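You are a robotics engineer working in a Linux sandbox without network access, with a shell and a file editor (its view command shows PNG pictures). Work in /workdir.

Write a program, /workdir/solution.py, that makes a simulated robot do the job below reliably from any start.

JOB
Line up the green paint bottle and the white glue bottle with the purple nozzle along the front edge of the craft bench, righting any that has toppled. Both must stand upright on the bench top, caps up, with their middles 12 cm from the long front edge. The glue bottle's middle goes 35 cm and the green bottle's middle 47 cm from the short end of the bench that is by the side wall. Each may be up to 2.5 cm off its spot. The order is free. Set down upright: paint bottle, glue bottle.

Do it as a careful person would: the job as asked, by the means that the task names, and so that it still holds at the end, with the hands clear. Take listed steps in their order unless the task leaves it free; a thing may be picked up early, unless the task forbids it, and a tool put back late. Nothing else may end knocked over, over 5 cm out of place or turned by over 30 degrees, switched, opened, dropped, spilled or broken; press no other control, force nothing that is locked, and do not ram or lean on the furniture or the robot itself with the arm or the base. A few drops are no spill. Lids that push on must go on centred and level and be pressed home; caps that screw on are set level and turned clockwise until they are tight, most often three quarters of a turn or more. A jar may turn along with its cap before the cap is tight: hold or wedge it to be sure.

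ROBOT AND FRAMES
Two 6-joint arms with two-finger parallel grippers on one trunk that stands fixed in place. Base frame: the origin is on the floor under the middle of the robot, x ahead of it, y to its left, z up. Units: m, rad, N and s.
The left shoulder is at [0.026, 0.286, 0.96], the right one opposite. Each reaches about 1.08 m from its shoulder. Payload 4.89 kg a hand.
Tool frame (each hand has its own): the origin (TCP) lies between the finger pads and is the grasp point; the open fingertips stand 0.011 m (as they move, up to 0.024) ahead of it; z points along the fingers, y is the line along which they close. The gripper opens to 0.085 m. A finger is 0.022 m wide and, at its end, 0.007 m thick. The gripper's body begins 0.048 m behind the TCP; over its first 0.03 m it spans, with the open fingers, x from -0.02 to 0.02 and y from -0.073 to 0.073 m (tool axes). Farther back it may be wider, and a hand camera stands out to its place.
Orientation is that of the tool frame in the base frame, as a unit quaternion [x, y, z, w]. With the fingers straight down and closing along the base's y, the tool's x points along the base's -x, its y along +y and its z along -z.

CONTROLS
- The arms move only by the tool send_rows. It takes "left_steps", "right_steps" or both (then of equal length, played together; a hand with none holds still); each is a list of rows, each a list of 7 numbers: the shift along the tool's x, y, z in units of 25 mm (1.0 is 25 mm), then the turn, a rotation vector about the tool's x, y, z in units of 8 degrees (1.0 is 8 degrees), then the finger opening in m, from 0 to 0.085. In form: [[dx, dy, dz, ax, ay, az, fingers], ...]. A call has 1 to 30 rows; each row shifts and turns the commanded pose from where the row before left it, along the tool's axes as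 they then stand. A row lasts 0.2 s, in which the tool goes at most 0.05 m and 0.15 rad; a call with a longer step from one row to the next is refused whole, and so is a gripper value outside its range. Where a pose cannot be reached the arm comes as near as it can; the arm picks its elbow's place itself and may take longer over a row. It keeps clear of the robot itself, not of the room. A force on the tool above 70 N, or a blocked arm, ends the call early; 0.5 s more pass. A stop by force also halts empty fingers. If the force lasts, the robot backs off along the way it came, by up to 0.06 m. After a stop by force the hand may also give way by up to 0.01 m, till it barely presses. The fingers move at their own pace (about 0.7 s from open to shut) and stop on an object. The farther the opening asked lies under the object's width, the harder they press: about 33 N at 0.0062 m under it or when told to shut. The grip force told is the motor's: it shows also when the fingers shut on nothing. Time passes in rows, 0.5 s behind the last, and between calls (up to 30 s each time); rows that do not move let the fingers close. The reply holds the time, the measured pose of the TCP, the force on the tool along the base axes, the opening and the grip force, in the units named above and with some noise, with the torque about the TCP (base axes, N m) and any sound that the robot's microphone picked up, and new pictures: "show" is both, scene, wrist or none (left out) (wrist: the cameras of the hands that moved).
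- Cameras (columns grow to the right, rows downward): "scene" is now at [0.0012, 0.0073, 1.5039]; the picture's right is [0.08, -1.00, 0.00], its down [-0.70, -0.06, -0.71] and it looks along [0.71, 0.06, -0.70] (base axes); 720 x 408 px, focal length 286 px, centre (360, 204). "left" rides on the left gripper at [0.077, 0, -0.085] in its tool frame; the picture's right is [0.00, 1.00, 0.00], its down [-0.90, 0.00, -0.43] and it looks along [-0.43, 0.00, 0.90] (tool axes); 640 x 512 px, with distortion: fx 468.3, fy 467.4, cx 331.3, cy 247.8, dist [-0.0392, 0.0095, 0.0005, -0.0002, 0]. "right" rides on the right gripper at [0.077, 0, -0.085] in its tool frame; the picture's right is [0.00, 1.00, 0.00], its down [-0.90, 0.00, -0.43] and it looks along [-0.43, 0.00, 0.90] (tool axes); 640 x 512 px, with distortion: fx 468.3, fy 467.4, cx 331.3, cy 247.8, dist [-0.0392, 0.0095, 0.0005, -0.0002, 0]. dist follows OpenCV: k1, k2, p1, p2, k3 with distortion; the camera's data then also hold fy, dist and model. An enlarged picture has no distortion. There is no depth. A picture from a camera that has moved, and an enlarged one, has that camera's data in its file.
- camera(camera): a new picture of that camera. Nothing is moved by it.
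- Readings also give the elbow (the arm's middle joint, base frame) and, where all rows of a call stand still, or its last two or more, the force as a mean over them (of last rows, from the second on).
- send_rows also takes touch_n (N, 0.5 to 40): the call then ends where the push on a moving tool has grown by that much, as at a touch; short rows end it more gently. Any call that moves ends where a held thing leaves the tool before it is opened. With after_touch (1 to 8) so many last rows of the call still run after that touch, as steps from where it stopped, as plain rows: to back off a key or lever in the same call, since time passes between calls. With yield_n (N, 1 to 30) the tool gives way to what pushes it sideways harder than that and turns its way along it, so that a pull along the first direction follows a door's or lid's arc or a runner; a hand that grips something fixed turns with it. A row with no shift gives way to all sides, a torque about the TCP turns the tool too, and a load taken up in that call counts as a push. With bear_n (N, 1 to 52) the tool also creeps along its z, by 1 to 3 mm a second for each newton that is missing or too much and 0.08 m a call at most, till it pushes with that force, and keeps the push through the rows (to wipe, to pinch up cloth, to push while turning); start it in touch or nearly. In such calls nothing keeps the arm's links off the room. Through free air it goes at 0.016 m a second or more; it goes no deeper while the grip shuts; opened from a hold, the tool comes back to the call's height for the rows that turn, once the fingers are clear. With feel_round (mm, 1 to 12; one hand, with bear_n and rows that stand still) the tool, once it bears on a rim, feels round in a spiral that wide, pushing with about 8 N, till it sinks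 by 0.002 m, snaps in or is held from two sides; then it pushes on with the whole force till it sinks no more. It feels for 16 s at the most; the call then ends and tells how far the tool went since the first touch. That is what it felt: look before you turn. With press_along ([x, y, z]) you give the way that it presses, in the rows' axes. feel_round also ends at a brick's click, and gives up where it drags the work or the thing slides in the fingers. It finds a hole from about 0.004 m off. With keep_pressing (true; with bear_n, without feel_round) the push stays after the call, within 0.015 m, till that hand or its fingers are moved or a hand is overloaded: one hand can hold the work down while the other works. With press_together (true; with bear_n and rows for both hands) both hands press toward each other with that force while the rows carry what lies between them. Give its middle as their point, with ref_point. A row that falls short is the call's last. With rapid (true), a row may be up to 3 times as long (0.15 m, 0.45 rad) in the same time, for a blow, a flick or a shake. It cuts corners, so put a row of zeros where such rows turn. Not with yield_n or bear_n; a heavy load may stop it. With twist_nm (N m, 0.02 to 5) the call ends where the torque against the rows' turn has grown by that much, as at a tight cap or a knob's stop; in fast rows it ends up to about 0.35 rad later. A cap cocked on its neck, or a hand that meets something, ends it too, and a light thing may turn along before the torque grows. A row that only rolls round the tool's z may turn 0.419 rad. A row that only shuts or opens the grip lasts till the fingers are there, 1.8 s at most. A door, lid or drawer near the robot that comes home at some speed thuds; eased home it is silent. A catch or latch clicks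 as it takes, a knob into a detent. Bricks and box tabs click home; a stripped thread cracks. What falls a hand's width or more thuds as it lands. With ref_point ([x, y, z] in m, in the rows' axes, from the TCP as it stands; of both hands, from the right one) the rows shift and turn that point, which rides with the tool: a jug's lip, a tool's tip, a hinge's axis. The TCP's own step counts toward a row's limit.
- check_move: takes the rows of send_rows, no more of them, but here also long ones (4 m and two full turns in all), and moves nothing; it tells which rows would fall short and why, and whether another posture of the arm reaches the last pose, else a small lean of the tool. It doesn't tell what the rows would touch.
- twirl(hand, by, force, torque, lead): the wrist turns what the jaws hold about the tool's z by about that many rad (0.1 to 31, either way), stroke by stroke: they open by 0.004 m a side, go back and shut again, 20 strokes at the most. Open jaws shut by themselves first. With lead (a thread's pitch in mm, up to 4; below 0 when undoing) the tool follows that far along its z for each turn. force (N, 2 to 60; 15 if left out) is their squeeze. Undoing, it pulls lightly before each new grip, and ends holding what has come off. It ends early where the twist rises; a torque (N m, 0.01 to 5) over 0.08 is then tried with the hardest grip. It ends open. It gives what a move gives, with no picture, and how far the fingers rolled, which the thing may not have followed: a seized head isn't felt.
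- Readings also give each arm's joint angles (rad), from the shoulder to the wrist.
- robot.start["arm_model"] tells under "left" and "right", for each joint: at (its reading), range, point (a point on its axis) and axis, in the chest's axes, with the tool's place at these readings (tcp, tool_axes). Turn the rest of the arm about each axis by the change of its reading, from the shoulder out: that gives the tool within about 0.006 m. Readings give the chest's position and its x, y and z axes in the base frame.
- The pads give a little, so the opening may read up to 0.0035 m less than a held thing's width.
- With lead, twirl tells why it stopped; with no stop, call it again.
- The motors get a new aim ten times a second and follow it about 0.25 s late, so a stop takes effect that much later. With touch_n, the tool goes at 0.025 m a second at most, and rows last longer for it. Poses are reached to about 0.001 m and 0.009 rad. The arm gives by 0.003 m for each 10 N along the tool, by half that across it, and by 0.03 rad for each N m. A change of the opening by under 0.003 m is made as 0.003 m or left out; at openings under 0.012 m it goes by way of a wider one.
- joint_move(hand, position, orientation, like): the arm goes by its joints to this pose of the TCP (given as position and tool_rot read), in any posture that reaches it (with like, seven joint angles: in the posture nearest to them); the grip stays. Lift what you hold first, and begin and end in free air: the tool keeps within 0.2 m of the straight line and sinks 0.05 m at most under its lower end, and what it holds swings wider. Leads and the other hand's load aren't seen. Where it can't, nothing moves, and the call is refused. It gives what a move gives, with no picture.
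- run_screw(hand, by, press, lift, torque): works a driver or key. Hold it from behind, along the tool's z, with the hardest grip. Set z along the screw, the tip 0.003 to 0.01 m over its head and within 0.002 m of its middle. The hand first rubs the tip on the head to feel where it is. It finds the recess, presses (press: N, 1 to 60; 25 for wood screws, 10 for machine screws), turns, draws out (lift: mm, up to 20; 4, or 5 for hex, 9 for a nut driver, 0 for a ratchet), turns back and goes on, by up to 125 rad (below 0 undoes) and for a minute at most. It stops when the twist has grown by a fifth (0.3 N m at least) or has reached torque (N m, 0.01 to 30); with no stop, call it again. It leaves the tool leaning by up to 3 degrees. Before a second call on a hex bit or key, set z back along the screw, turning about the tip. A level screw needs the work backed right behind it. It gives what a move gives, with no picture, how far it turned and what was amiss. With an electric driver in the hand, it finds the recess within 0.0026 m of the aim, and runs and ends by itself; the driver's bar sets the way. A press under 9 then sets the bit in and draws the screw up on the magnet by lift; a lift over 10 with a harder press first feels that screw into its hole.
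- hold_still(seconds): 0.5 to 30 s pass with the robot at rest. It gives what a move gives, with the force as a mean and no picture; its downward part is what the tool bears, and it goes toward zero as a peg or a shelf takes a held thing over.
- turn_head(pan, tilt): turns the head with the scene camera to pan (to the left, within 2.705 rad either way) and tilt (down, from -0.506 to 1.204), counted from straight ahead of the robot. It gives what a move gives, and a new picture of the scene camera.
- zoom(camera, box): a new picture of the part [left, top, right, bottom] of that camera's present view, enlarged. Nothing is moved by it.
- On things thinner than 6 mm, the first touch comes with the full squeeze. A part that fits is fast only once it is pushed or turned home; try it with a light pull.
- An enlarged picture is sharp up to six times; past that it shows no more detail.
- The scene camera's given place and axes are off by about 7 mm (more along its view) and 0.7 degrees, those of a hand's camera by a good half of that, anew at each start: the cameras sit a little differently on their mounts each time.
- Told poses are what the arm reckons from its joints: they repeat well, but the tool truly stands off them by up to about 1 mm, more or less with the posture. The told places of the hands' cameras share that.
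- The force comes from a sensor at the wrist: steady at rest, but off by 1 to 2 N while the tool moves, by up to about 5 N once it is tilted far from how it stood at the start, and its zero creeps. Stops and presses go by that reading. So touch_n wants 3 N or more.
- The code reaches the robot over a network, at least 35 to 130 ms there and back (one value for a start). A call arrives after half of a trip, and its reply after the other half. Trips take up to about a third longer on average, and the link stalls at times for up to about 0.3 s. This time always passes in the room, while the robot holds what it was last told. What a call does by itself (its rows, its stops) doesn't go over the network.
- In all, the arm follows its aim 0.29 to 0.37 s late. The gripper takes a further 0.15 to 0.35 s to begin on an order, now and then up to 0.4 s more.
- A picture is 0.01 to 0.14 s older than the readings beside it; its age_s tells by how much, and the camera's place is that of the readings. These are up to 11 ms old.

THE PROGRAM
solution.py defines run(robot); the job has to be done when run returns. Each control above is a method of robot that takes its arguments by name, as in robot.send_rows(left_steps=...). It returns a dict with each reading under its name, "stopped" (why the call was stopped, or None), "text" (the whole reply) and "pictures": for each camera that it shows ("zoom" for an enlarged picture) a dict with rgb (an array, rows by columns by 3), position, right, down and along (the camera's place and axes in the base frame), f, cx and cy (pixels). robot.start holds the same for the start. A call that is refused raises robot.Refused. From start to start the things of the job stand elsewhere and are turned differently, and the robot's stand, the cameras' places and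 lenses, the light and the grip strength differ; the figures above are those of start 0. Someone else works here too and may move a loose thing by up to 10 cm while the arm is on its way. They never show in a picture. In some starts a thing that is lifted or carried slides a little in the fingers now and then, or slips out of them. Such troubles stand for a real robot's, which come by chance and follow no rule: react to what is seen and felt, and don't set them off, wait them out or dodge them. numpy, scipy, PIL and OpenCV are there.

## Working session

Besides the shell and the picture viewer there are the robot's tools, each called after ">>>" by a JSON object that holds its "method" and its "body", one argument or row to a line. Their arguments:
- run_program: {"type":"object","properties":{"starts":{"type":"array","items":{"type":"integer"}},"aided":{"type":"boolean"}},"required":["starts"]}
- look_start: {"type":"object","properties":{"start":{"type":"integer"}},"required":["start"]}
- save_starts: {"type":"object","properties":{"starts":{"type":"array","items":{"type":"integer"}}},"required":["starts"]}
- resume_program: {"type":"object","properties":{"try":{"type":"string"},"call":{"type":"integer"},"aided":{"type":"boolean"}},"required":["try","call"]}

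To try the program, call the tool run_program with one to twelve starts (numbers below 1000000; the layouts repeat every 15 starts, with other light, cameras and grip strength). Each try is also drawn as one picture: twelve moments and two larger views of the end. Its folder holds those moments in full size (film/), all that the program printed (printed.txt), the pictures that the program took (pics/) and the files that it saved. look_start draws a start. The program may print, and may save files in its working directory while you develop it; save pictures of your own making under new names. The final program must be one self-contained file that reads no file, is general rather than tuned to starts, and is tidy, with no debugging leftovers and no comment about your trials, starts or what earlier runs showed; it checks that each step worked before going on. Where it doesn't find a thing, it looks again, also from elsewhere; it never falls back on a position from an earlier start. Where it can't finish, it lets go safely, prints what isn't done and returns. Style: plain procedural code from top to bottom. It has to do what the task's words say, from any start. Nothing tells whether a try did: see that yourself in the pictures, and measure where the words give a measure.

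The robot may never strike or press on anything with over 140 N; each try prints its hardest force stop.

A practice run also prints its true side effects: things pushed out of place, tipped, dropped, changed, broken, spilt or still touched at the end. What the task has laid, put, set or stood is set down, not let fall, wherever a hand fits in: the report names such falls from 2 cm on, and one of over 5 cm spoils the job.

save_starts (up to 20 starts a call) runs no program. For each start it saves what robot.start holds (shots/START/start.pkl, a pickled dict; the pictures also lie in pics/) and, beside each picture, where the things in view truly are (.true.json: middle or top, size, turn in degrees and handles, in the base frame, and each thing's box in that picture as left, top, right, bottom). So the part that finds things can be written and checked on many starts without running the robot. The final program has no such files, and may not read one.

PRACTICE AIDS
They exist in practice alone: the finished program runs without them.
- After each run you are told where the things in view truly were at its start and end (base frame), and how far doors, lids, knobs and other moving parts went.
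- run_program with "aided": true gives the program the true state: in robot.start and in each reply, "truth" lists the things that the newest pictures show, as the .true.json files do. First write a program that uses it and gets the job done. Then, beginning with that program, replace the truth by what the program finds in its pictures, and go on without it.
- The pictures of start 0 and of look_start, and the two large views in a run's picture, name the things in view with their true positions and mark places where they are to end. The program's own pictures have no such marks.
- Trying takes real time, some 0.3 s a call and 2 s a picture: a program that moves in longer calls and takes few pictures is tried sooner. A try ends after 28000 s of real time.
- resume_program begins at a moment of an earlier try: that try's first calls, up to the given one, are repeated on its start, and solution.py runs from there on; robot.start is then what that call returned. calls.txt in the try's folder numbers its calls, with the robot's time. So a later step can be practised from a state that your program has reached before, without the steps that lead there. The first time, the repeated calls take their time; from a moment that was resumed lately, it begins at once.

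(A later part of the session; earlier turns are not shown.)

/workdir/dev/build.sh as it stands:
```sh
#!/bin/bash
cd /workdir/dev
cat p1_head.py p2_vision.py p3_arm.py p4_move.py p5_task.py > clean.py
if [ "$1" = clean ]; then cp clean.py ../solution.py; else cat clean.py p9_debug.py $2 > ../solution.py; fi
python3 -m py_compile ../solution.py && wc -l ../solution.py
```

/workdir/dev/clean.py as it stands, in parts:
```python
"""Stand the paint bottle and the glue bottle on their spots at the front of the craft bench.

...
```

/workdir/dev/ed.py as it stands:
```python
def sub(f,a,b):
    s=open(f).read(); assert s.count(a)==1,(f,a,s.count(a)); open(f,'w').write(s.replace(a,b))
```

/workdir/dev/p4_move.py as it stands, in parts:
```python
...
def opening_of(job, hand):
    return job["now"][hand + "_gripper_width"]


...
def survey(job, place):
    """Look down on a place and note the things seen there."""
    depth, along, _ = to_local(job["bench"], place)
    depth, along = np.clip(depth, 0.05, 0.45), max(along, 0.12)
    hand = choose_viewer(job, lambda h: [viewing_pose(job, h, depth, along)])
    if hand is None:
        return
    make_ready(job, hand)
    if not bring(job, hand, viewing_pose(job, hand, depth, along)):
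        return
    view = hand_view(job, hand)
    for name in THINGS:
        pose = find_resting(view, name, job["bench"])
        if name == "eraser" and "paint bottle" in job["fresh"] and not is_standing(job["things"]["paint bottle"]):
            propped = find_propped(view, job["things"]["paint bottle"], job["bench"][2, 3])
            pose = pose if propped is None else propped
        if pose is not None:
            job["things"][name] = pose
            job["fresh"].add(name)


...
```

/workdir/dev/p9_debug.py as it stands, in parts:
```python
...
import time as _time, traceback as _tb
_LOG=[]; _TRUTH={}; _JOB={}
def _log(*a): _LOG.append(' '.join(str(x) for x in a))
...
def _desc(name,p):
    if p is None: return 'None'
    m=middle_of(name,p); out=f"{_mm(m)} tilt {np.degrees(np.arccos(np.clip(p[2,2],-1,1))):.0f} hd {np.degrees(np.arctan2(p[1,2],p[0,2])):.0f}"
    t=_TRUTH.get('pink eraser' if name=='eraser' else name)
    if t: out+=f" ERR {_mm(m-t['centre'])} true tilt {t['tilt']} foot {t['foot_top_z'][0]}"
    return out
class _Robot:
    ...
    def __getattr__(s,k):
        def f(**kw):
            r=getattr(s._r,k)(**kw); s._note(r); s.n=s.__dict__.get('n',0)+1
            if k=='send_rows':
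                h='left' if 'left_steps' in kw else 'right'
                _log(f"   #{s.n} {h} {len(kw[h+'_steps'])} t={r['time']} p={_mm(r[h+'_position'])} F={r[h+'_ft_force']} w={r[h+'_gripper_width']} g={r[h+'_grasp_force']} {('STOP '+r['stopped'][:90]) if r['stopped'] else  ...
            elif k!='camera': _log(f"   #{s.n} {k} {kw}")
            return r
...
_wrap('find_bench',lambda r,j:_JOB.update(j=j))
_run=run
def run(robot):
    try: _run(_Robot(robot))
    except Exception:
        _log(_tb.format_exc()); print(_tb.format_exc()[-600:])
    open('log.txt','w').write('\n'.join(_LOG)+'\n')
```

```bash
cd /workdir; grep -h "^exact_bench\|^calibrate\|gap 0.0[0-9]* (" runs/008_*/log.txt | cut -c1-80 | paste - - - - | cut -c1-230 | sed 's/calibrate shift//g; s/(0..s)//g'; for n in 3 4; do echo == $n; sed -n '/plan_move/,$p' runs/008_start$n/log.txt | grep -v "^plan_move glue" | sed 's/ (0..s)//; s/paint bottle/P/; s/glue bottle/G/; s/ g=.*STOP/ STOP/; s/true tilt/tt/g' | cut -c1-200 | head -42; done
```

```text
 [0, -3, -1] rot [0.55 0.14 0.16] height 0.8592 	exact_bench [566, -455, 859] -0.3 	 [1, 0, -2] rot [0.06 0.13 0.17] height 0.8611 	stand_propped_up gap 0.0168 
 [1, -3, -1] rot [ 0.14 -0.04  0.04] height 0.8573 	exact_bench [566, -506, 857] -0.2 	 [-2, -2, -1] rot [ 0.43 -0.25  0.19] height 0.8621 	stand_propped_up gap 0.0171 
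 [2, 0, 3] rot [ 0.21 -0.49 -0.75] height 0.8579 	exact_bench [564, -458, 858] -0.2 	 [0, -3, 2] rot [ 0.29  0.19 -0.22] height 0.8618 	 [-1, 1, -2] rot [-0.31 -0.17  
exact_bench [565, -507, 861] -0.3 	 [0, -2, -1] rot [0.08 0.17 0.23] height 0.8625 	stand_propped_up gap 0.0134 	 [0, 3, 2] rot [0.22 0.29 0.13] height 0.8616 
exact_bench [566, -460, 862] 0.1 	 [0, 0, -3] rot [ 0.12 -0.39  0.25] height 0.8607 	stand_propped_up gap 0.0161 	 [1, 1, 2] rot [-0.38 -0.12 -0.12] height 0.8600 
exact_bench [565, -511, 860] 0.4 	 [5, -3, -2] rot [ 0.1  -0.08 -0.14] height 0.8600 	stand_propped_up gap 0.0179 	 [2, 3, 2] rot [ 0.01  0.14 -0.09] height 0.8583 
exact_bench [566, -458, 858] 0.0 	 [-2, 1, 2] rot [-0.15  0.15 -0.08] height 0.8601 	stand_propped_up gap 0.0166 	 [1, 3, -1] rot [-0.33 -0.    0.03] height 0.8607 
exact_bench [564, -460, 861] -0.1 	 [0, 0, 0] rot [0.15 0.06 0.03] height 0.8604 	stand_propped_up gap 0.0141 	
== 3
plan_move P right z [-0.01  0.42 -0.91] x [-0.01  0.91  0.42] yaw 120 via [705, 47, 875] gap 0.015 cost -1.89
   #22 left 12 t=35.7 p=[440, 293, 1250] F=[-0.5, 0.1, -0.3] w=0.0852 g=0.1 
   #23 right 18 t=40.0 p=[725, 53, 1036] F=[-1.2, -0.5, 0.6] w=0.0852 g=0.1 
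find_resting P [722, 133, 889] tilt 90 hd -89 ERR [-2, -4, 0] tt 90 foot 0.855 q 0.84 sh 0.94
   #25 right 6 t=42.2 p=[723, 99, 945] F=[-0.2, 0.3, 0.3] w=0.0852 g=0.0 
find_resting P [723, 134, 889] tilt 90 hd -89 ERR [-1, -3, 0] tt 90 foot 0.855 q 0.88 sh 0.92
   #27 right 4 t=45.8 p=[723, 124, 892] F=[-0.7, -0.2, 0.6] w=0.0852 g=0.1 
   #29 right 3 t=48.5 p=[723, 124, 893] F=[-0.6, -0.1, 0.8] w=0.0556 g=30.7 
   #30 right 8 t=51.8 p=[722, 139, 893] F=[-0.4, -0.1, -0.3] w=0.0552 g=30.1 
   #31 right 3 t=53.2 p=[723, 135, 894] F=[-0.1, 0.2, -1.0] w=0.0552 g=30.6 
stand_propped_up gap 0.0134
   #32 right 5 t=56.0 p=[724, 99, 907] F=[-0.1, 0.0, -3.4] w=0.0552 g=30.1 
find_in_hand P HOLD [724, 109, 904] tilt 90 hd -90 ERR [0, -4, 1] tt 90 foot 0.869 FIT [722, 112, 900] tilt 97 hd -90 ERR [-2, -1, -3] tt 90 foot 0.869 q 0.91 change [0, -1, 7]
   #34 right 30 t=63.0 p=[703, 46, 967] F=[-1.1, 1.2, -3.7] w=0.0552 g=30.5 
find_in_hand P HOLD [705, 48, 958] tilt 0 hd 74 ERR [-2, 0, 4] tt 0 foot 0.875 FIT [666, 25, 964] tilt 36 hd -150 ERR [-41, -23, 10] tt 0 foot 0.875 q 0.44 change [23, 0, -53]
   #36 right 8 t=65.7 p=[684, -39, 966] F=[-1.3, 1.8, -3.5] w=0.0552 g=30.4 
find_in_hand P HOLD [686, -37, 956] tilt 0 hd -39 ERR [-2, 0, 4] tt 1 foot 0.873 FIT [647, -62, 962] tilt 35 hd -149 ERR [-41, -25, 10] tt 1 foot 0.873 q 0.36 change [22, -1, -53]
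   #38 right 6 t=67.7 p=[685, -39, 953] F=[-0.6, 1.3, -2.2] w=0.0556 STOP stopped in row 6 (right hand): the force on the tool changed by as much as was asked; the 
   #39 right 3 t=69.5 p=[685, -39, 953] F=[-0.9, 1.3, 0.1] w=0.0852 g=0.0 
   #40 right 5 t=71.2 p=[614, -80, 991] F=[-1.4, 1.3, -0.2] w=0.0852 g=0.1 
   #41 right 23 t=76.6 p=[662, -246, 1174] F=[-0.2, 0.0, 0.0] w=0.0852 g=0.0 
find_resting G [737, -246, 948] tilt 0 hd 0 ERR [-1, -1, 1] tt 0 foot 0.86 q 0.77 sh 1.00
   #43 right 7 t=79.0 p=[611, -36, 1175] F=[0.2, -0.7, -0.1] w=0.0852 g=0.1 
find_resting P [687, -37, 941] tilt 0 hd 0 ERR [-1, -1, 2] tt 0 foot 0.86 q 0.66 sh 1.00
   #45 right 10 t=82.5 p=[696, -246, 1166] F=[-0.7, -0.1, -0.3] w=0.0852 g=0.1 
find_resting G [738, -246, 948] tilt 0 hd 0 ERR [0, -1, 1] tt 0 foot 0.86 q 0.79 sh 1.00
   #47 right 5 t=84.4 p=[722, -245, 1070] F=[-0.7, -0.5, 0.2] w=0.0852 g=0.1 
find_resting G [738, -246, 948] tilt 0 hd 0 ERR [0, -1, 1] tt 0 foot 0.86 q 0.81 sh 1.00
   #49 right 4 t=88.0 p=[738, -246, 1013] F=[0.3, -0.1, 0.3] w=0.0852 g=0.0 
   #51 right 3 t=91.1 p=[738, -246, 1013] F=[0.5, 0.0, 0.3] w=0.0284 g=30.8 
   #52 right 2 t=92.2 p=[737, -246, 1028] F=[0.3, -0.2, -2.6] w=0.0284 g=30.2 
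find_in_hand G HOLD [737, -246, 964] tilt 0 hd 45 ERR [0, 0, 1] tt 0 foot 0.875 FIT [744, -247, 954] tilt 2 hd 6 ERR [7, -1, -9] tt 0 foot 0.875 q 0.89 change [-5, 0, 11]
   #54 right 4 t=94.7 p=[712, -202, 1030] F=[0.4, -0.3, 0.4] w=0.028 g=29.2 
find_in_hand G HOLD [712, -202, 965] tilt 0 hd -171 ERR [-7, 5, 17] tt 4 foot 0.859 FIT [728, -203, 937] tilt 1 hd -2 ERR [9, 4, -11] tt 4 foot 0.859 q 0.78 change [-8, -1, 31]
   #56 right 4 t=96.5 p=[686, -158, 1029] F=[0.7, -1.5, 2.6] w=0.028 g=29.0 
find_in_hand G HOLD [687, -158, 965] tilt 1 hd 141 ERR [-7, 4, 16] tt 5 foot 0.859 FIT [702, -159, 938] tilt 1 hd 26 ERR [8, 3, -11] tt 5 foot 0.859 q 0.78 change [-8, -1, 30]
   #58 right 7 t=97.8 p=[686, -157, 1029] F=[0.3, 0.0, -1.0] w=0.028 STOP stopped in row 3 (right hand): the force on the tool changed by as much as was asked; the 
   #59 right 3 t=99.9 p=[686, -157, 1029] F=[0.0, 0.1, 0.1] w=0.0852 g=0.0 
   #60 right 5 t=101.7 p=[662, -157, 1116] F=[-0.7, 0.0, -0.3] w=0.0852 g=0.0 
   #61 right 7 t=103.8 p=[611, -157, 1174] F=[0.4, 0.4, 0.1] w=0.0852 g=0.1 
find_resting G [693, -169, 948] tilt 0 hd 0 ERR [0, 0, 1] tt 0 foot 0.86 q 0.77 sh 1.00
   #63 right 4 t=105.6 p=[612, -36, 1174] F=[0.3, -0.2, 0.3] w=0.0852 g=0.0 
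== 4
plan_move P left z [ 0.    0.42 -0.91] x [0.   0.91 0.42] yaw 60 via [703, 96, 876] gap 0.014 cost -1.96
   #22 left 13 t=35.7 p=[722, 105, 1038] F=[-1.5, -0.8, 0.0] w=0.0853 g=0.1 
find_resting P [720, 182, 890] tilt 90 hd -89 ERR [-4, -5, 1] tt 90 foot 0.855 q 0.87 sh 0.97
   #24 left 5 t=37.7 p=[721, 147, 948] F=[-1.7, -1.2, 0.2] w=0.0853 g=0.2 
find_resting P [721, 183, 890] tilt 90 hd -90 ERR [-3, -4, 1] tt 90 foot 0.855 q 0.87 sh 0.94
   #26 left 4 t=41.4 p=[722, 172, 893] F=[-1.2, -1.1, -0.1] w=0.0853 g=0.0 
   #28 left 3 t=44.2 p=[722, 173, 893] F=[-1.6, -1.3, 2.6] w=0.0552 g=28.3 
   #29 left 10 t=47.0 p=[721, 191, 893] F=[-1.8, -2.5, 0.7] w=0.0552 g=28.1 
   #30 left 3 t=48.4 p=[721, 187, 893] F=[-1.7, -0.5, -2.7] w=0.0552 g=28.1 
stand_propped_up gap 0.0161
   #31 left 6 t=51.1 p=[722, 148, 910] F=[-1.7, -1.2, -2.9] w=0.0552 g=28.4 
find_in_hand P HOLD [722, 157, 907] tilt 90 hd -90 ERR [0, -6, 13] tt 86 foot 0.855 FIT [719, 160, 892] tilt 92 hd -90 ERR [-3, -3, -2] tt 86 foot 0.855 q 0.84 change [-4, -3, 15]
   #33 left 24 t=53.7 p=[718, 129, 952] F=[0.6, 0.1, -0.3] w=0.0484 STOP stopped in row 9 (left hand): the held thing left the tool; the commanded pose is now the 
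carry FAILED
   #34 left 3 t=55.7 p=[718, 129, 952] F=[0.5, -0.1, -0.3] w=0.0853 g=0.0 
   #35 left 5 t=57.5 p=[714, 139, 1041] F=[0.5, -0.1, -0.8] w=0.0853 g=0.1 
   #36 left 11 t=60.5 p=[441, 294, 1252] F=[0.3, -0.3, -0.1] w=0.0853 g=0.0 
   #37 right 11 t=63.5 p=[682, -238, 1168] F=[-0.4, 0.8, -0.2] w=0.0853 g=0.1 
find_resting G [781, -238, 949] tilt 0 hd 0 ERR [0, -1, 2] tt 0 foot 0.86 q 0.75 sh 1.00
   #39 right 11 t=66.9 p=[440, -295, 1252] F=[0.2, -0.1, -0.1] w=0.0853 g=0.1 
   #40 left 10 t=69.7 p=[642, 137, 1173] F=[-0.3, -0.3, 0.4] w=0.0853 g=0.0 
find_resting P [717, 135, 890] tilt 90 hd -76 ERR [-3, -5, 1] tt 90 foot 0.855 q 0.88 sh 1.00
find_propped None
plan_move P right z [-0.1   0.41 -0.91] x [-0.22  0.88  0.42] yaw 90 via [701, 73, 876] gap 0.020 cost -2.06
   #42 left 10 t=73.3 p=[441, 296, 1251] F=[0.3, -0.5, 0.0] w=0.0853 g=0.1 
   #43 right 16 t=77.3 p=[736, 58, 1036] F=[-0.6, 0.1, -0.3] w=0.0853 g=0.1 
find_resting P [720, 135, 890] tilt 90 hd -76 ERR [0, -5, 1] tt 90 foot 0.855 q 0.89 sh 0.93
   #45 right 5 t=79.3 p=[729, 102, 947] F=[-0.9, 0.2, -0.5] w=0.0853 g=0.1 
find_resting P [720, 137, 890] tilt 90 hd -76 ERR [0, -3, 1] tt 90 foot 0.855 q 0.92 sh 0.91
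   #47 right 4 t=83.0 p=[722, 127, 893] F=[-0.7, 0.9, -0.5] w=0.0853 g=0.0 
   #49 right 3 t=85.8 p=[722, 127, 893] F=[-0.3, 0.1, -0.2] w=0.0552 g=28.5 
   #50 right 2 t=87.0 p=[722, 128, 908] F=[-1.0, 0.6, -4.2] w=0.0552 g=27.9 
find_in_hand P HOLD [719, 137, 906] tilt 90 hd -76 ERR [0, -3, 2] tt 90 foot 0.871 FIT [719, 137, 906] tilt 93 hd -76 ERR [0, -3, 2] tt 90 foot 0.871 q 0.89 change [0, 0, 1]
   #52 right 24 t=92.8 p=[698, 72, 968] F=[0.3, 1.6, -2.0] w=0.0552 g=27.9 
find_in_hand P HOLD [701, 72, 958] tilt 0 hd -57 ERR [-1, -1, 4] tt 1 foot 0.875 FIT [657, 63, 964] tilt 33 hd -165 ERR [-45, -10, 10] tt 1 foot 0.875 q 0.66 change [20, 2, -51]
   #54 right 6 t=95.2 p=[683, 9, 968] F=[0.4, 2.2, -2.5] w=0.0552 g=28.2 
find_in_hand P HOLD [686, 10, 958] tilt 0 hd -57 ERR [-1, 0, 3] tt 1 foot 0.876 FIT [666, 3, 963] tilt 18 hd -165 ERR [-21, -7, 8] tt 1 foot 0.876 q 0.61 change [8, -1, -26]
   #56 right 7 t=97.6 p=[684, 10, 952] F=[0.1, 2.1, -1.0] w=0.0552 STOP stopped in row 7 (right hand): the force on the tool changed by as much as was asked; the 
   #57 right 3 t=99.6 p=[683, 10, 952] F=[0.3, 1.9, 1.1] w=0.0853 g=0.0 
   #58 right 5 t=101.3 p=[604, -11, 991] F=[0.4, 1.7, 1.2] w=0.0853 g=0.1 
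   #59 right 22 t=106.6 p=[683, -238, 1169] F=[-0.1, 0.4, -0.4] w=0.0853 g=0.0 
find_resting G [781, -238, 949] tilt 0 hd 0 ERR [0, -1, 2] tt 0 foot 0.86 q 0.75 sh 1.00
```

```bash
cd /workdir; ls runs/008_start3/pics | tail -5; cd dev; python3 - <<'E'
from ed import sub
# keep the inputs of every in-hand look for offline tests
sub('p9_debug.py',"_run=run\n","""import pickle as _pk
_HELD=[]
_fih=find_in_hand
def find_in_hand(v,n,t,h):
    _HELD.append({'pose':v['pose'],'name':n,'tool':t,'hold':h,'truth':_TRUTH.get(n),'pic':_LAST['pic'],'mount':_JOB['j']['mounts'][_LAST['cam']],'opening':opening_of(_JOB['j'],_LAST['cam'])})
    return _fih(v,n,t,h)
_run=run
""")
sub('p9_debug.py',"_LOG=[];","_LAST={}; _LOG=[];")
sub('p9_debug.py',"            if k=='send_rows':","            if k=='camera': _LAST.update(pic=r['pictures'][kw['camera']],cam=kw['camera'])\n            if k=='send_rows':")
sub('p9_debug.py',"    open('log.txt'","    _pk.dump(_HELD,open('held.pkl','wb'))\n    open('log.txt'")
E
./build.sh; python3 -c "
import json;print(json.load(open('/workdir/shots/0/pics/000_scene.true.json'))['things'][0])"
```

```text
095_right.png
101_right.json
101_right.png
103_right.json
103_right.png
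1093 ../solution.py
{'name': 'paint bottle', 'centre': [0.724, 0.187, 0.889], 'size': [0.058, 0.058, 0.158], 'yaw': 180.0, 'tilt': 90, 'foot_top_z': [0.855, 0.922], 'box': [302, 172, 347, 191]}
```

>>> {"method": "run_program", "body": {
  "starts": [1,3,4,5,6,11],
  "aided": true
}}

```text
start 1: the program ran to its end; ended at 120 s after 78 calls; force stops 0; side effects: none; picture: runs/009_start1/film.png
truly, at the start (base frame, m): paint bottle middle [0.344, 0.68, 0.889], turned -135.0 degrees; craft bench top [0.215, 1.022, 0.86], turned -45.0 degrees; glue bottle middle [0.699, 0.415, 0.947], turned 86.0 degrees; thread spool middle [0.24, 0.778, 0.881], turned -45.0 degrees; pink eraser middle [0.275, 0.742, 0.888], turned 137.0 degrees; glue gun switch middle [0.115, 1.064, 0.892], turned to -12.0 degrees (shut -12.0, open 12.0); small picture frame middle [-0.064, 0.969, 0.867], turned -43.0 degrees; bottle cap middle [0.397, 0.627, 0.889], turned -135.0 degrees; pyrography pen middle [0.399, 0.923, 0.879], turned -45.0 degrees; pyrography pen switch middle [0.441, 0.88, 0.89], turned to -12.0 degrees (shut -12.0, open 12.0); pen rest tile middle [0.399, 0.923, 0.863], turned -45.0 degrees; glue gun trigger middle [0.097, 1.098, 0.875], slid to -0.0 (shut 0.0, open 0.012); glue gun middle [0.112, 1.088, 0.875], turned -45.0 degrees; glue gun cord middle [0.241, 1.106, 0.877]
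truly, at the end (base frame, m): paint bottle middle [0.443, 0.526, 0.939], turned -53.0 degrees; glue bottle middle [0.528, 0.443, 0.947], turned 90.0 degrees; bottle cap middle [0.443, 0.526, 1.013], turned -53.0 degrees; horse head middle [0.8, 0.618, 1.125], turned to -0.0 degrees (shut -30.0, open 30.0); pink eraser middle [0.27, 0.748, 0.887], turned -43.0 degrees; horse neck middle [0.821, 0.573, 1.101], turned to -0.0 degrees (shut -70.0, open 15.0); palm sander middle [0.663, 0.719, 0.917], turned -35.0 degrees
truly, parts that move: glue gun switch turns from -12 (shut) to 12 (open) degrees: -12 at the start, -12 to -12 on the way, -12 at the end; pyrography pen switch turns from -12 (shut) to 12 (open) degrees: -12 at the start, -12 to -12 on the way, -12 at the end; glue gun trigger slides from 0 (shut) to 12 (open) mm: -0 at the start, -0 to -0 on the way, -0 at the end; horse near hindleg turns from -40 (shut) to 70 (open) degrees: 0 at the start, 0 to 0 on the way, 0 at the end; horse tail turns from -70 (shut) to 10 (open) degrees: 0 at the start, 0 to 0 on the way, 0 at the end; horse near foreleg turns from -40 (shut) to 70 (open) degrees: -0 at the start, -0 to -0 on the way, -0 at the end; horse near hind cannon turns from -80 (shut) to 20 (open) degrees: -0 at the start, -0 to -0 on the way, -0 at the end; horse neck turns from -70 (shut) to 15 (open) degrees: -0 at the start, -0 to -0 on the way, -0 at the end
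The paint bottle stands on its spot.
The glue bottle stands on its spot.

start 3: the program ran to its end; ended at 106 s after 63 calls; force stops 0; side effects: none; picture: runs/009_start3/film.png
truly, at the start (base frame, m): paint bottle middle [0.724, 0.137, 0.889], turned 180.0 degrees; craft bench top [0.875, 0.47, 0.86], turned -90.0 degrees; glue bottle middle [0.738, -0.245, 0.947], turned 168.0 degrees; horse near hindleg middle [0.9, -0.413, 0.995], turned to 0.0 degrees (shut -40.0, open 70.0); horse near foreleg middle [0.943, -0.294, 0.995], turned to -0.0 degrees (shut -40.0, open 70.0); bottle cap middle [0.724, 0.063, 0.889], turned 180.0 degrees; horse neck middle [0.986, -0.275, 1.101], turned to -0.0 degrees (shut -70.0, open 15.0); pink eraser middle [0.72, 0.23, 0.888], turned 92.0 degrees; wooden model horse middle [0.954, -0.363, 0.969], turned -110.0 degrees; horse near hind cannon middle [0.898, -0.418, 0.914], turned to -0.0 degrees (shut -80.0, open 20.0); horse head middle [1.003, -0.229, 1.125], turned to -0.0 degrees (shut -30.0, open 30.0); thread spool middle [0.72, 0.281, 0.881], turned -90.0 degrees; horse near fore cannon middle [0.943, -0.294, 0.914], turned to -0.0 degrees (shut -80.0, open 20.0)
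truly, at the end (base frame, m): paint bottle middle [0.686, -0.038, 0.939], turned 21.0 degrees; craft bench top [0.875, 0.47, 0.86], turned -90.0 degrees; glue bottle middle [0.685, -0.158, 0.947], turned 170.0 degrees; back room light switch rocker middle [0.3, -0.635, 1.293], turned to 7.0 degrees (shut -7.0, open 7.0); bottle cap middle [0.686, -0.038, 1.013], turned 21.0 degrees
truly, parts that move: horse near hindleg turns from -40 (shut) to 70 (open) degrees: 0 at the start, 0 to 0 on the way, 0 at the end; horse near foreleg turns from -40 (shut) to 70 (open) degrees: -0 at the start, -0 to -0 on the way, -0 at the end; horse neck turns from -70 (shut) to 15 (open) degrees: -0 at the start, -0 to -0 on the way, -0 at the end; horse near hind cannon turns from -80 (shut) to 20 (open) degrees: -0 at the start, -0 to -0 on the way, -0 at the end; horse head turns from -30 (shut) to 30 (open) degrees: -0 at the start, -0 to -0 on the way, -0 at the end; horse near fore cannon turns from -80 (shut) to 20 (open) degrees: -0 at the start, -0 to -0 on the way, -0 at the end; horse tail turns from -70 (shut) to 10 (open) degrees: 0 at the start, 0 to 0 on the way, 0 at the end; horse off hindleg turns from -40 (shut) to 70 (open) degrees: 0 at the start, 0 to 0 on the way, 0 at the end
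The paint bottle stands on its spot.
The glue bottle stands on its spot.

start 4: the program ran to its end; ended at 163 s after 106 calls; force stops 0; side effects: none; picture: runs/009_start4/film.png
truly, at the start (base frame, m): paint bottle middle [0.724, 0.187, 0.889], turned 180.0 degrees; craft bench top [0.875, 0.52, 0.86], turned -90.0 degrees; glue bottle middle [0.781, -0.237, 0.947], turned -122.0 degrees; pink eraser middle [0.72, 0.28, 0.888], turned 92.0 degrees; thread spool middle [0.72, 0.331, 0.881], turned -90.0 degrees; bottle cap middle [0.724, 0.113, 0.889], turned 180.0 degrees
truly, at the end (base frame, m): paint bottle middle [0.686, 0.008, 0.939], turned -38.0 degrees; craft bench top [0.875, 0.52, 0.86], turned -90.0 degrees; glue bottle middle [0.685, -0.111, 0.947], turned -118.0 degrees; back room light switch rocker middle [0.3, -0.585, 1.293], turned to 7.0 degrees (shut -7.0, open 7.0); bottle cap middle [0.686, 0.008, 1.013], turned -38.0 degrees
truly, parts that move: horse near hindleg turns from -40 (shut) to 70 (open) degrees: 0 at the start, 0 to 0 on the way, 0 at the end; horse near hind cannon turns from -80 (shut) to 20 (open) degrees: -0 at the start, -0 to -0 on the way, -0 at the end; horse neck turns from -70 (shut) to 15 (open) degrees: -0 at the start, -0 to -0 on the way, -0 at the end; horse near fore cannon turns from -80 (shut) to 20 (open) degrees: -0 at the start, -0 to -0 on the way, -0 at the end; horse head turns from -30 (shut) to 30 (open) degrees: -0 at the start, -0 to -0 on the way, -0 at the end; horse tail turns from -70 (shut) to 10 (open) degrees: 0 at the start, 0 to 0 on the way, 0 at the end; horse near foreleg turns from -40 (shut) to 70 (open) degrees: -0 at the start, -0 to -0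 on the way, -0 at the end; horse off hindleg turns from -40 (shut) to 70 (open) degrees: 0 at the start, 0 to 0 on the way, 0 at the end
The paint bottle stands on its spot.
The glue bottle stands on its spot.

start 5: the program ran to its end; ended at 98 s after 62 calls; force stops 0; side effects: none; picture: runs/009_start5/film.png
truly, at the start (base frame, m): paint bottle middle [0.724, 0.187, 0.889], turned 180.0 degrees; craft bench top [0.875, 0.52, 0.86], turned -90.0 degrees; glue bottle middle [0.761, -0.193, 0.947], turned 137.0 degrees; pink eraser middle [0.72, 0.28, 0.888], turned 92.0 degrees; bottle cap middle [0.724, 0.113, 0.889], turned 180.0 degrees; thread spool middle [0.72, 0.331, 0.881], turned -90.0 degrees
truly, at the end (base frame, m): paint bottle middle [0.688, 0.012, 0.939], turned -39.0 degrees; craft bench top [0.875, 0.52, 0.86], turned -90.0 degrees; glue bottle middle [0.687, -0.108, 0.947], turned 136.0 degrees; bottle cap middle [0.688, 0.012, 1.013], turned -39.0 degrees
truly, parts that move: horse near hindleg turns from -40 (shut) to 70 (open) degrees: 0 at the start, 0 to 0 on the way, 0 at the end; horse tail turns from -70 (shut) to 10 (open) degrees: 0 at the start, 0 to 0 on the way, 0 at the end; horse near foreleg turns from -40 (shut) to 70 (open) degrees: -0 at the start, -0 to -0 on the way, -0 at the end; horse near hind cannon turns from -80 (shut) to 20 (open) degrees: -0 at the start, -0 to -0 on the way, -0 at the end; horse neck turns from -70 (shut) to 15 (open) degrees: -0 at the start, -0 to -0 on the way, -0 at the end; horse near fore cannon turns from -80 (shut) to 20 (open) degrees: -0 at the start, -0 to -0 on the way, -0 at the end; horse head turns from -30 (shut) to 30 (open) degrees: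 -0 at the start, -0 to -0 on the way, -0 at the end; sander switch turns from -12 (shut) to 12 (open) degrees: -12 at the start, -12 to -12 on the way, -12 at the end
The paint bottle stands on its spot.
The glue bottle stands on its spot.

start 6: the program ran to its end; ended at 109 s after 63 calls; force stops 0; side effects: none; picture: runs/009_start6/film.png
truly, at the start (base frame, m): paint bottle middle [0.724, 0.137, 0.889], turned 180.0 degrees; craft bench top [0.875, 0.47, 0.86], turned -90.0 degrees; glue bottle middle [0.776, -0.304, 0.947], turned -77.0 degrees; bottle cap middle [0.724, 0.063, 0.889], turned 180.0 degrees; pink eraser middle [0.72, 0.23, 0.888], turned 92.0 degrees; back room light switch rocker middle [0.3, -0.635, 1.293], turned to 7.0 degrees (shut -7.0, open 7.0); thread spool middle [0.72, 0.281, 0.881], turned -90.0 degrees
truly, at the end (base frame, m): paint bottle middle [0.686, -0.033, 0.939], turned 22.0 degrees; craft bench top [0.875, 0.47, 0.86], turned -90.0 degrees; glue bottle middle [0.686, -0.155, 0.948], turned -77.0 degrees; back room light switch rocker middle [0.3, -0.635, 1.293], turned to 7.0 degrees (shut -7.0, open 7.0); bottle cap middle [0.686, -0.033, 1.013], turned 22.0 degrees
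truly, parts that move: back room light switch rocker turns from -7 (shut) to 7 (open) degrees: 7 at the start, 7 to 7 on the way, 7 at the end; horse near foreleg turns from -40 (shut) to 70 (open) degrees: -0 at the start, -0 to -0 on the way, -0 at the end; horse near hind cannon turns from -80 (shut) to 20 (open) degrees: -0 at the start, -0 to -0 on the way, -0 at the end; horse neck turns from -70 (shut) to 15 (open) degrees: -0 at the start, -0 to -0 on the way, -0 at the end; horse near fore cannon turns from -80 (shut) to 20 (open) degrees: -0 at the start, -0 to -0 on the way, -0 at the end; horse head turns from -30 (shut) to 30 (open) degrees: -0 at the start, -0 to -0 on the way, -0 at the end; horse near hindleg turns from -40 (shut) to 70 (open) degrees: 0 at the start, 0 to 0 on the way, 0 at the end; horse tail turns from -70 (shut) to 10 (open) degrees: 0 at the start, 0 to 0 on the way, 0 at the end
The paint bottle stands on its spot.
The glue bottle stands on its spot.

start 11: the program ran to its end; ended at 105 s after 64 calls; force stops 0; side effects: none; picture: runs/009_start11/film.png
truly, at the start (base frame, m): paint bottle middle [0.724, 0.187, 0.889], turned 180.0 degrees; craft bench top [0.875, 0.52, 0.86], turned -90.0 degrees; glue bottle middle [0.777, -0.198, 0.947], turned 80.0 degrees; pink eraser middle [0.72, 0.28, 0.888], turned 92.0 degrees; thread spool middle [0.72, 0.331, 0.881], turned -90.0 degrees; bottle cap middle [0.724, 0.113, 0.889], turned 180.0 degrees
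truly, at the end (base frame, m): paint bottle middle [0.687, 0.01, 0.939], turned -38.0 degrees; craft bench top [0.875, 0.52, 0.86], turned -90.0 degrees; glue bottle middle [0.686, -0.109, 0.948], turned 81.0 degrees; bottle cap middle [0.687, 0.01, 1.013], turned -38.0 degrees
truly, parts that move: horse near hindleg turns from -40 (shut) to 70 (open) degrees: 0 at the start, 0 to 0 on the way, 0 at the end; horse near foreleg turns from -40 (shut) to 70 (open) degrees: -0 at the start, -0 to -0 on the way, -0 at the end; horse near hind cannon turns from -80 (shut) to 20 (open) degrees: -0 at the start, -0 to -0 on the way, -0 at the end; horse neck turns from -70 (shut) to 15 (open) degrees: -0 at the start, -0 to -0 on the way, -0 at the end; horse near fore cannon turns from -80 (shut) to 20 (open) degrees: -0 at the start, -0 to -0 on the way, -0 at the end; horse tail turns from -70 (shut) to 10 (open) degrees: 0 at the start, 0 to 0 on the way, 0 at the end; horse off hindleg turns from -40 (shut) to 70 (open) degrees: 0 at the start, 0 to 0 on the way, 0 at the end; horse head turns from -30 (shut) to 30 (open) degrees: -0 at the start, -0 to -0 on the way, -0 at the end
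The paint bottle stands on its spot.
The glue bottle stands on its spot.
```

```bash
cd /workdir; for n in 1 4; do echo == $n; sed -n '/plan_move/,$p' runs/009_start$n/log.txt | grep -v "^plan_move glue\|^find_resting\|^find_propped" | sed 's/ (0..s)//; s/paint bottle/P/; s/glue bottle/G/; s/ g=.*STOP.*/ STOP/; s/true tilt/tt/g; s/ FIT.*//' | grep -v "w=0.085" | cut -c1-110 | head -48; done
```

```text
== 1
plan_move P left z [-0.3   0.29 -0.91] x [-0.65  0.63  0.42] yaw 0 via [394, 604, 874] gap 0.020 cost -1.78
   #21 left 3 t=38.8 p=[354, 671, 891] F=[0.5, -1.8, 1.2] w=0.0555 g=23.1 
   #22 left 2 t=39.9 p=[355, 670, 906] F=[0.7, -1.2, -4.3] w=0.0555 g=23.5 
find_in_hand P HOLD [348, 677, 904] tilt 90 hd -45 ERR [4, -2, 0] tt 90 foot 0.87
   #24 left 16 t=44.1 p=[392, 607, 966] F=[-0.8, 1.3, -4.5] w=0.0555 g=23.5 
find_in_hand P HOLD [394, 605, 956] tilt 0 hd -51 ERR [0, 0, 4] tt 1 foot 0.872
   #26 left 8 t=46.9 p=[441, 528, 967] F=[-1.9, 1.8, -4.4] w=0.0555 g=23.4 
find_in_hand P HOLD [443, 526, 958] tilt 0 hd 141 ERR [0, 0, 5] tt 0 foot 0.874
   #28 left 7 t=49.3 p=[442, 528, 953] F=[-1.7, 1.8, -4.4] w=0.0555 STOP
   #29 left 3 t=50.4 p=[441, 528, 953] F=[-2.5, 1.1, -4.3] w=0.0555 STOP
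   #43 left 3 t=77.6 p=[700, 414, 1012] F=[-0.6, 0.4, 0.1] w=0.0292 g=24.8 
   #44 left 2 t=78.6 p=[700, 415, 1028] F=[0.9, 0.5, -2.2] w=0.0292 g=24.2 
find_in_hand G HOLD [700, 414, 963] tilt 0 hd 74 ERR [1, 1, 0] tt 1 foot 0.875
   #46 left 8 t=81.2 p=[616, 429, 1029] F=[2.7, -0.5, 2.4] w=0.0292 g=24.3 
find_in_hand G HOLD [616, 429, 964] tilt 1 hd 161 ERR [-4, 1, 15] tt 7 foot 0.859
   #48 left 8 t=83.8 p=[529, 442, 1029] F=[2.2, -1.0, 2.0] w=0.0292 g=24.7 
find_in_hand G HOLD [528, 442, 965] tilt 0 hd -2 ERR [-5, 1, 16] tt 6 foot 0.859
   #50 left 7 t=85.0 p=[528, 442, 1029] F=[0.5, -0.7, -1.1] w=0.0292 STOP
   #63 left 3 t=103.7 p=[544, 442, 1012] F=[-0.1, 0.2, -0.1] w=0.0292 g=24.6 
   #64 left 2 t=104.9 p=[543, 443, 1028] F=[-0.1, -0.1, 0.3] w=0.0289 g=24.3 
find_in_hand G HOLD [544, 443, 964] tilt 0 hd 126 ERR [1, 1, 16] tt 0 foot 0.86
   #66 left 2 t=106.2 p=[538, 443, 1028] F=[3.0, -0.8, 4.8] w=0.0289 g=24.0 
find_in_hand G HOLD [539, 443, 964] tilt 1 hd 167 ERR [1, 0, 16] tt 1 foot 0.86
   #68 left 2 t=107.5 p=[529, 442, 1028] F=[1.9, 0.1, 4.4] w=0.0289 g=23.8 
find_in_hand G HOLD [529, 442, 964] tilt 0 hd -90 ERR [0, 0, 16] tt 0 foot 0.86
   #70 left 7 t=108.8 p=[528, 442, 1028] F=[0.7, 0.6, 0.7] w=0.0289 STOP
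   #77 left 7 t=118.8 p=[416, 602, 1249] F=[0.6, -0.3, -0.2] w=0.0847 g=0.0 
== 4
plan_move P left z [-0.    0.42 -0.91] x [-0.01  0.91  0.42] yaw 60 via [703, 96, 875] gap 0.015 cost -1.98
   #28 left 3 t=45.1 p=[721, 174, 892] F=[-1.0, -0.5, 3.3] w=0.0552 g=28.4 
   #29 left 8 t=47.5 p=[721, 190, 892] F=[-2.1, -2.3, 0.1] w=0.0552 g=28.2 
   #30 left 3 t=48.9 p=[720, 186, 892] F=[-1.5, -0.7, -2.8] w=0.0552 g=28.0 
stand_propped_up gap 0.0134
   #31 left 5 t=51.4 p=[721, 150, 909] F=[-1.4, -0.7, -3.8] w=0.0552 g=29.0 
find_in_hand P HOLD [721, 159, 906] tilt 90 hd -89 ERR [0, -4, 17] tt 90 foot 0.856
   #33 left 24 t=57.3 p=[701, 97, 968] F=[2.3, 3.1, -7.4] w=0.0552 g=28.0 
find_in_hand P HOLD [703, 95, 958] tilt 1 hd -76 ERR [-16, 8, 4] tt 1 foot 0.875
   #35 left 8 t=60.0 p=[682, 11, 967] F=[2.8, 3.0, -7.8] w=0.0552 g=28.3 
find_in_hand P HOLD [684, 10, 957] tilt 0 hd -147 ERR [-17, 8, 5] tt 1 foot 0.872
   #37 left 6 t=62.0 p=[683, 11, 954] F=[2.5, 2.6, -5.9] w=0.0552 STOP
   #38 left 3 t=63.2 p=[683, 11, 955] F=[2.8, 2.9, -6.5] w=0.0552 STOP
   #39 left 3 t=65.2 p=[683, 11, 955] F=[2.4, 3.0, -3.7] w=0.0848 g=0.0 
   #40 left 5 t=67.0 p=[611, 51, 992] F=[2.6, 2.8, -4.0] w=0.0848 g=0.0 
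   #41 left 23 t=72.4 p=[439, 295, 1250] F=[0.3, -0.4, -0.3] w=0.0848 g=0.0 
plan_move P right z [ 0.26  0.   -0.97] x [-0.97 -0.   -0.26] yaw 0 via [693, 5, 901] gap 0.020 cost -2.92
   #52 right 3 t=89.7 p=[700, 2, 988] F=[0.1, 0.7, 3.4] w=0.0556 g=28.9 
   #53 right 2 t=90.9 p=[700, 0, 1002] F=[-0.2, 0.5, -3.4] w=0.0556 g=28.4 
find_in_hand P HOLD [700, 0, 957] tilt 0 hd 19 ERR [-1, 0, 3] tt 1 foot 0.874
   #55 right 2 t=92.3 p=[693, 6, 1003] F=[-0.1, 0.4, -3.6] w=0.0556 g=28.6 
find_in_hand P HOLD [693, 6, 958] tilt 0 hd 166 ERR [-1, 0, 3] tt 0 foot 0.875
   #57 right 2 t=93.8 p=[685, 9, 1002] F=[0.5, 1.0, -3.3] w=0.0556 g=28.1 
find_in_hand P HOLD [685, 9, 957] tilt 0 hd 113 ERR [-1, 0, 3] tt 1 foot 0.875
   #59 right 6 t=95.9 p=[685, 9, 988] F=[0.4, 0.6, -1.3] w=0.0556 STOP
   #72 right 3 t=118.1 p=[781, -238, 1013] F=[-0.2, 0.9, -0.2] w=0.0293 g=29.8 
   #73 right 3 t=119.5 p=[780, -238, 1029] F=[-0.1, 0.5, -2.7] w=0.0293 g=29.6 
find_in_hand G HOLD [780, -238, 964] tilt 0 hd 0 ERR [0, 0, 0] tt 1 foot 0.876
   #75 right 6 t=121.9 p=[733, -173, 1031] F=[0.1, -0.4, 2.6] w=0.0293 g=29.0 
find_in_hand G HOLD [733, -173, 966] tilt 0 hd 166 ERR [-7, 7, 17] tt 8 foot 0.858
   #77 right 6 t=124.2 p=[685, -111, 1029] F=[0.9, -0.4, 2.8] w=0.0293 g=29.4 
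find_in_hand G HOLD [685, -111, 965] tilt 0 hd -24 ERR [-14, 6, 16] tt 13 foot 0.859
   #79 right 7 t=125.5 p=[684, -111, 1029] F=[0.3, 0.8, 1.8] w=0.0293 STOP
   #92 right 3 t=145.1 p=[717, -128, 1013] F=[-0.2, 0.9, 1.1] w=0.0293 g=29.0 
   #93 right 3 t=146.4 p=[716, -128, 1028] F=[-0.1, 0.8, -3.0] w=0.0293 g=29.5 
find_in_hand G HOLD [716, -128, 964] tilt 0 hd -68 ERR [0, 0, 1] tt 0 foot 0.875
   #95 right 2 t=147.9 p=[702, -120, 1030] F=[0.3, 0.3, -2.4] w=0.0293 g=29.5 
find_in_hand G HOLD [702, -119, 965] tilt 0 hd -115 ERR [0, 0, 1] tt 0 foot 0.876
   #97 right 2 t=149.3 p=[686, -110, 1029] F=[0.6, -0.2, 1.1] w=0.0288 g=14.6 
find_in_hand G HOLD [686, -110, 965] tilt 0 hd 100 ERR [1, 0, 17] tt 0 foot 0.86
   #99 right 7 t=150.7 p=[685, -110, 1029] F=[0.6, 0.3, -1.3] w=0.0288 STOP
```

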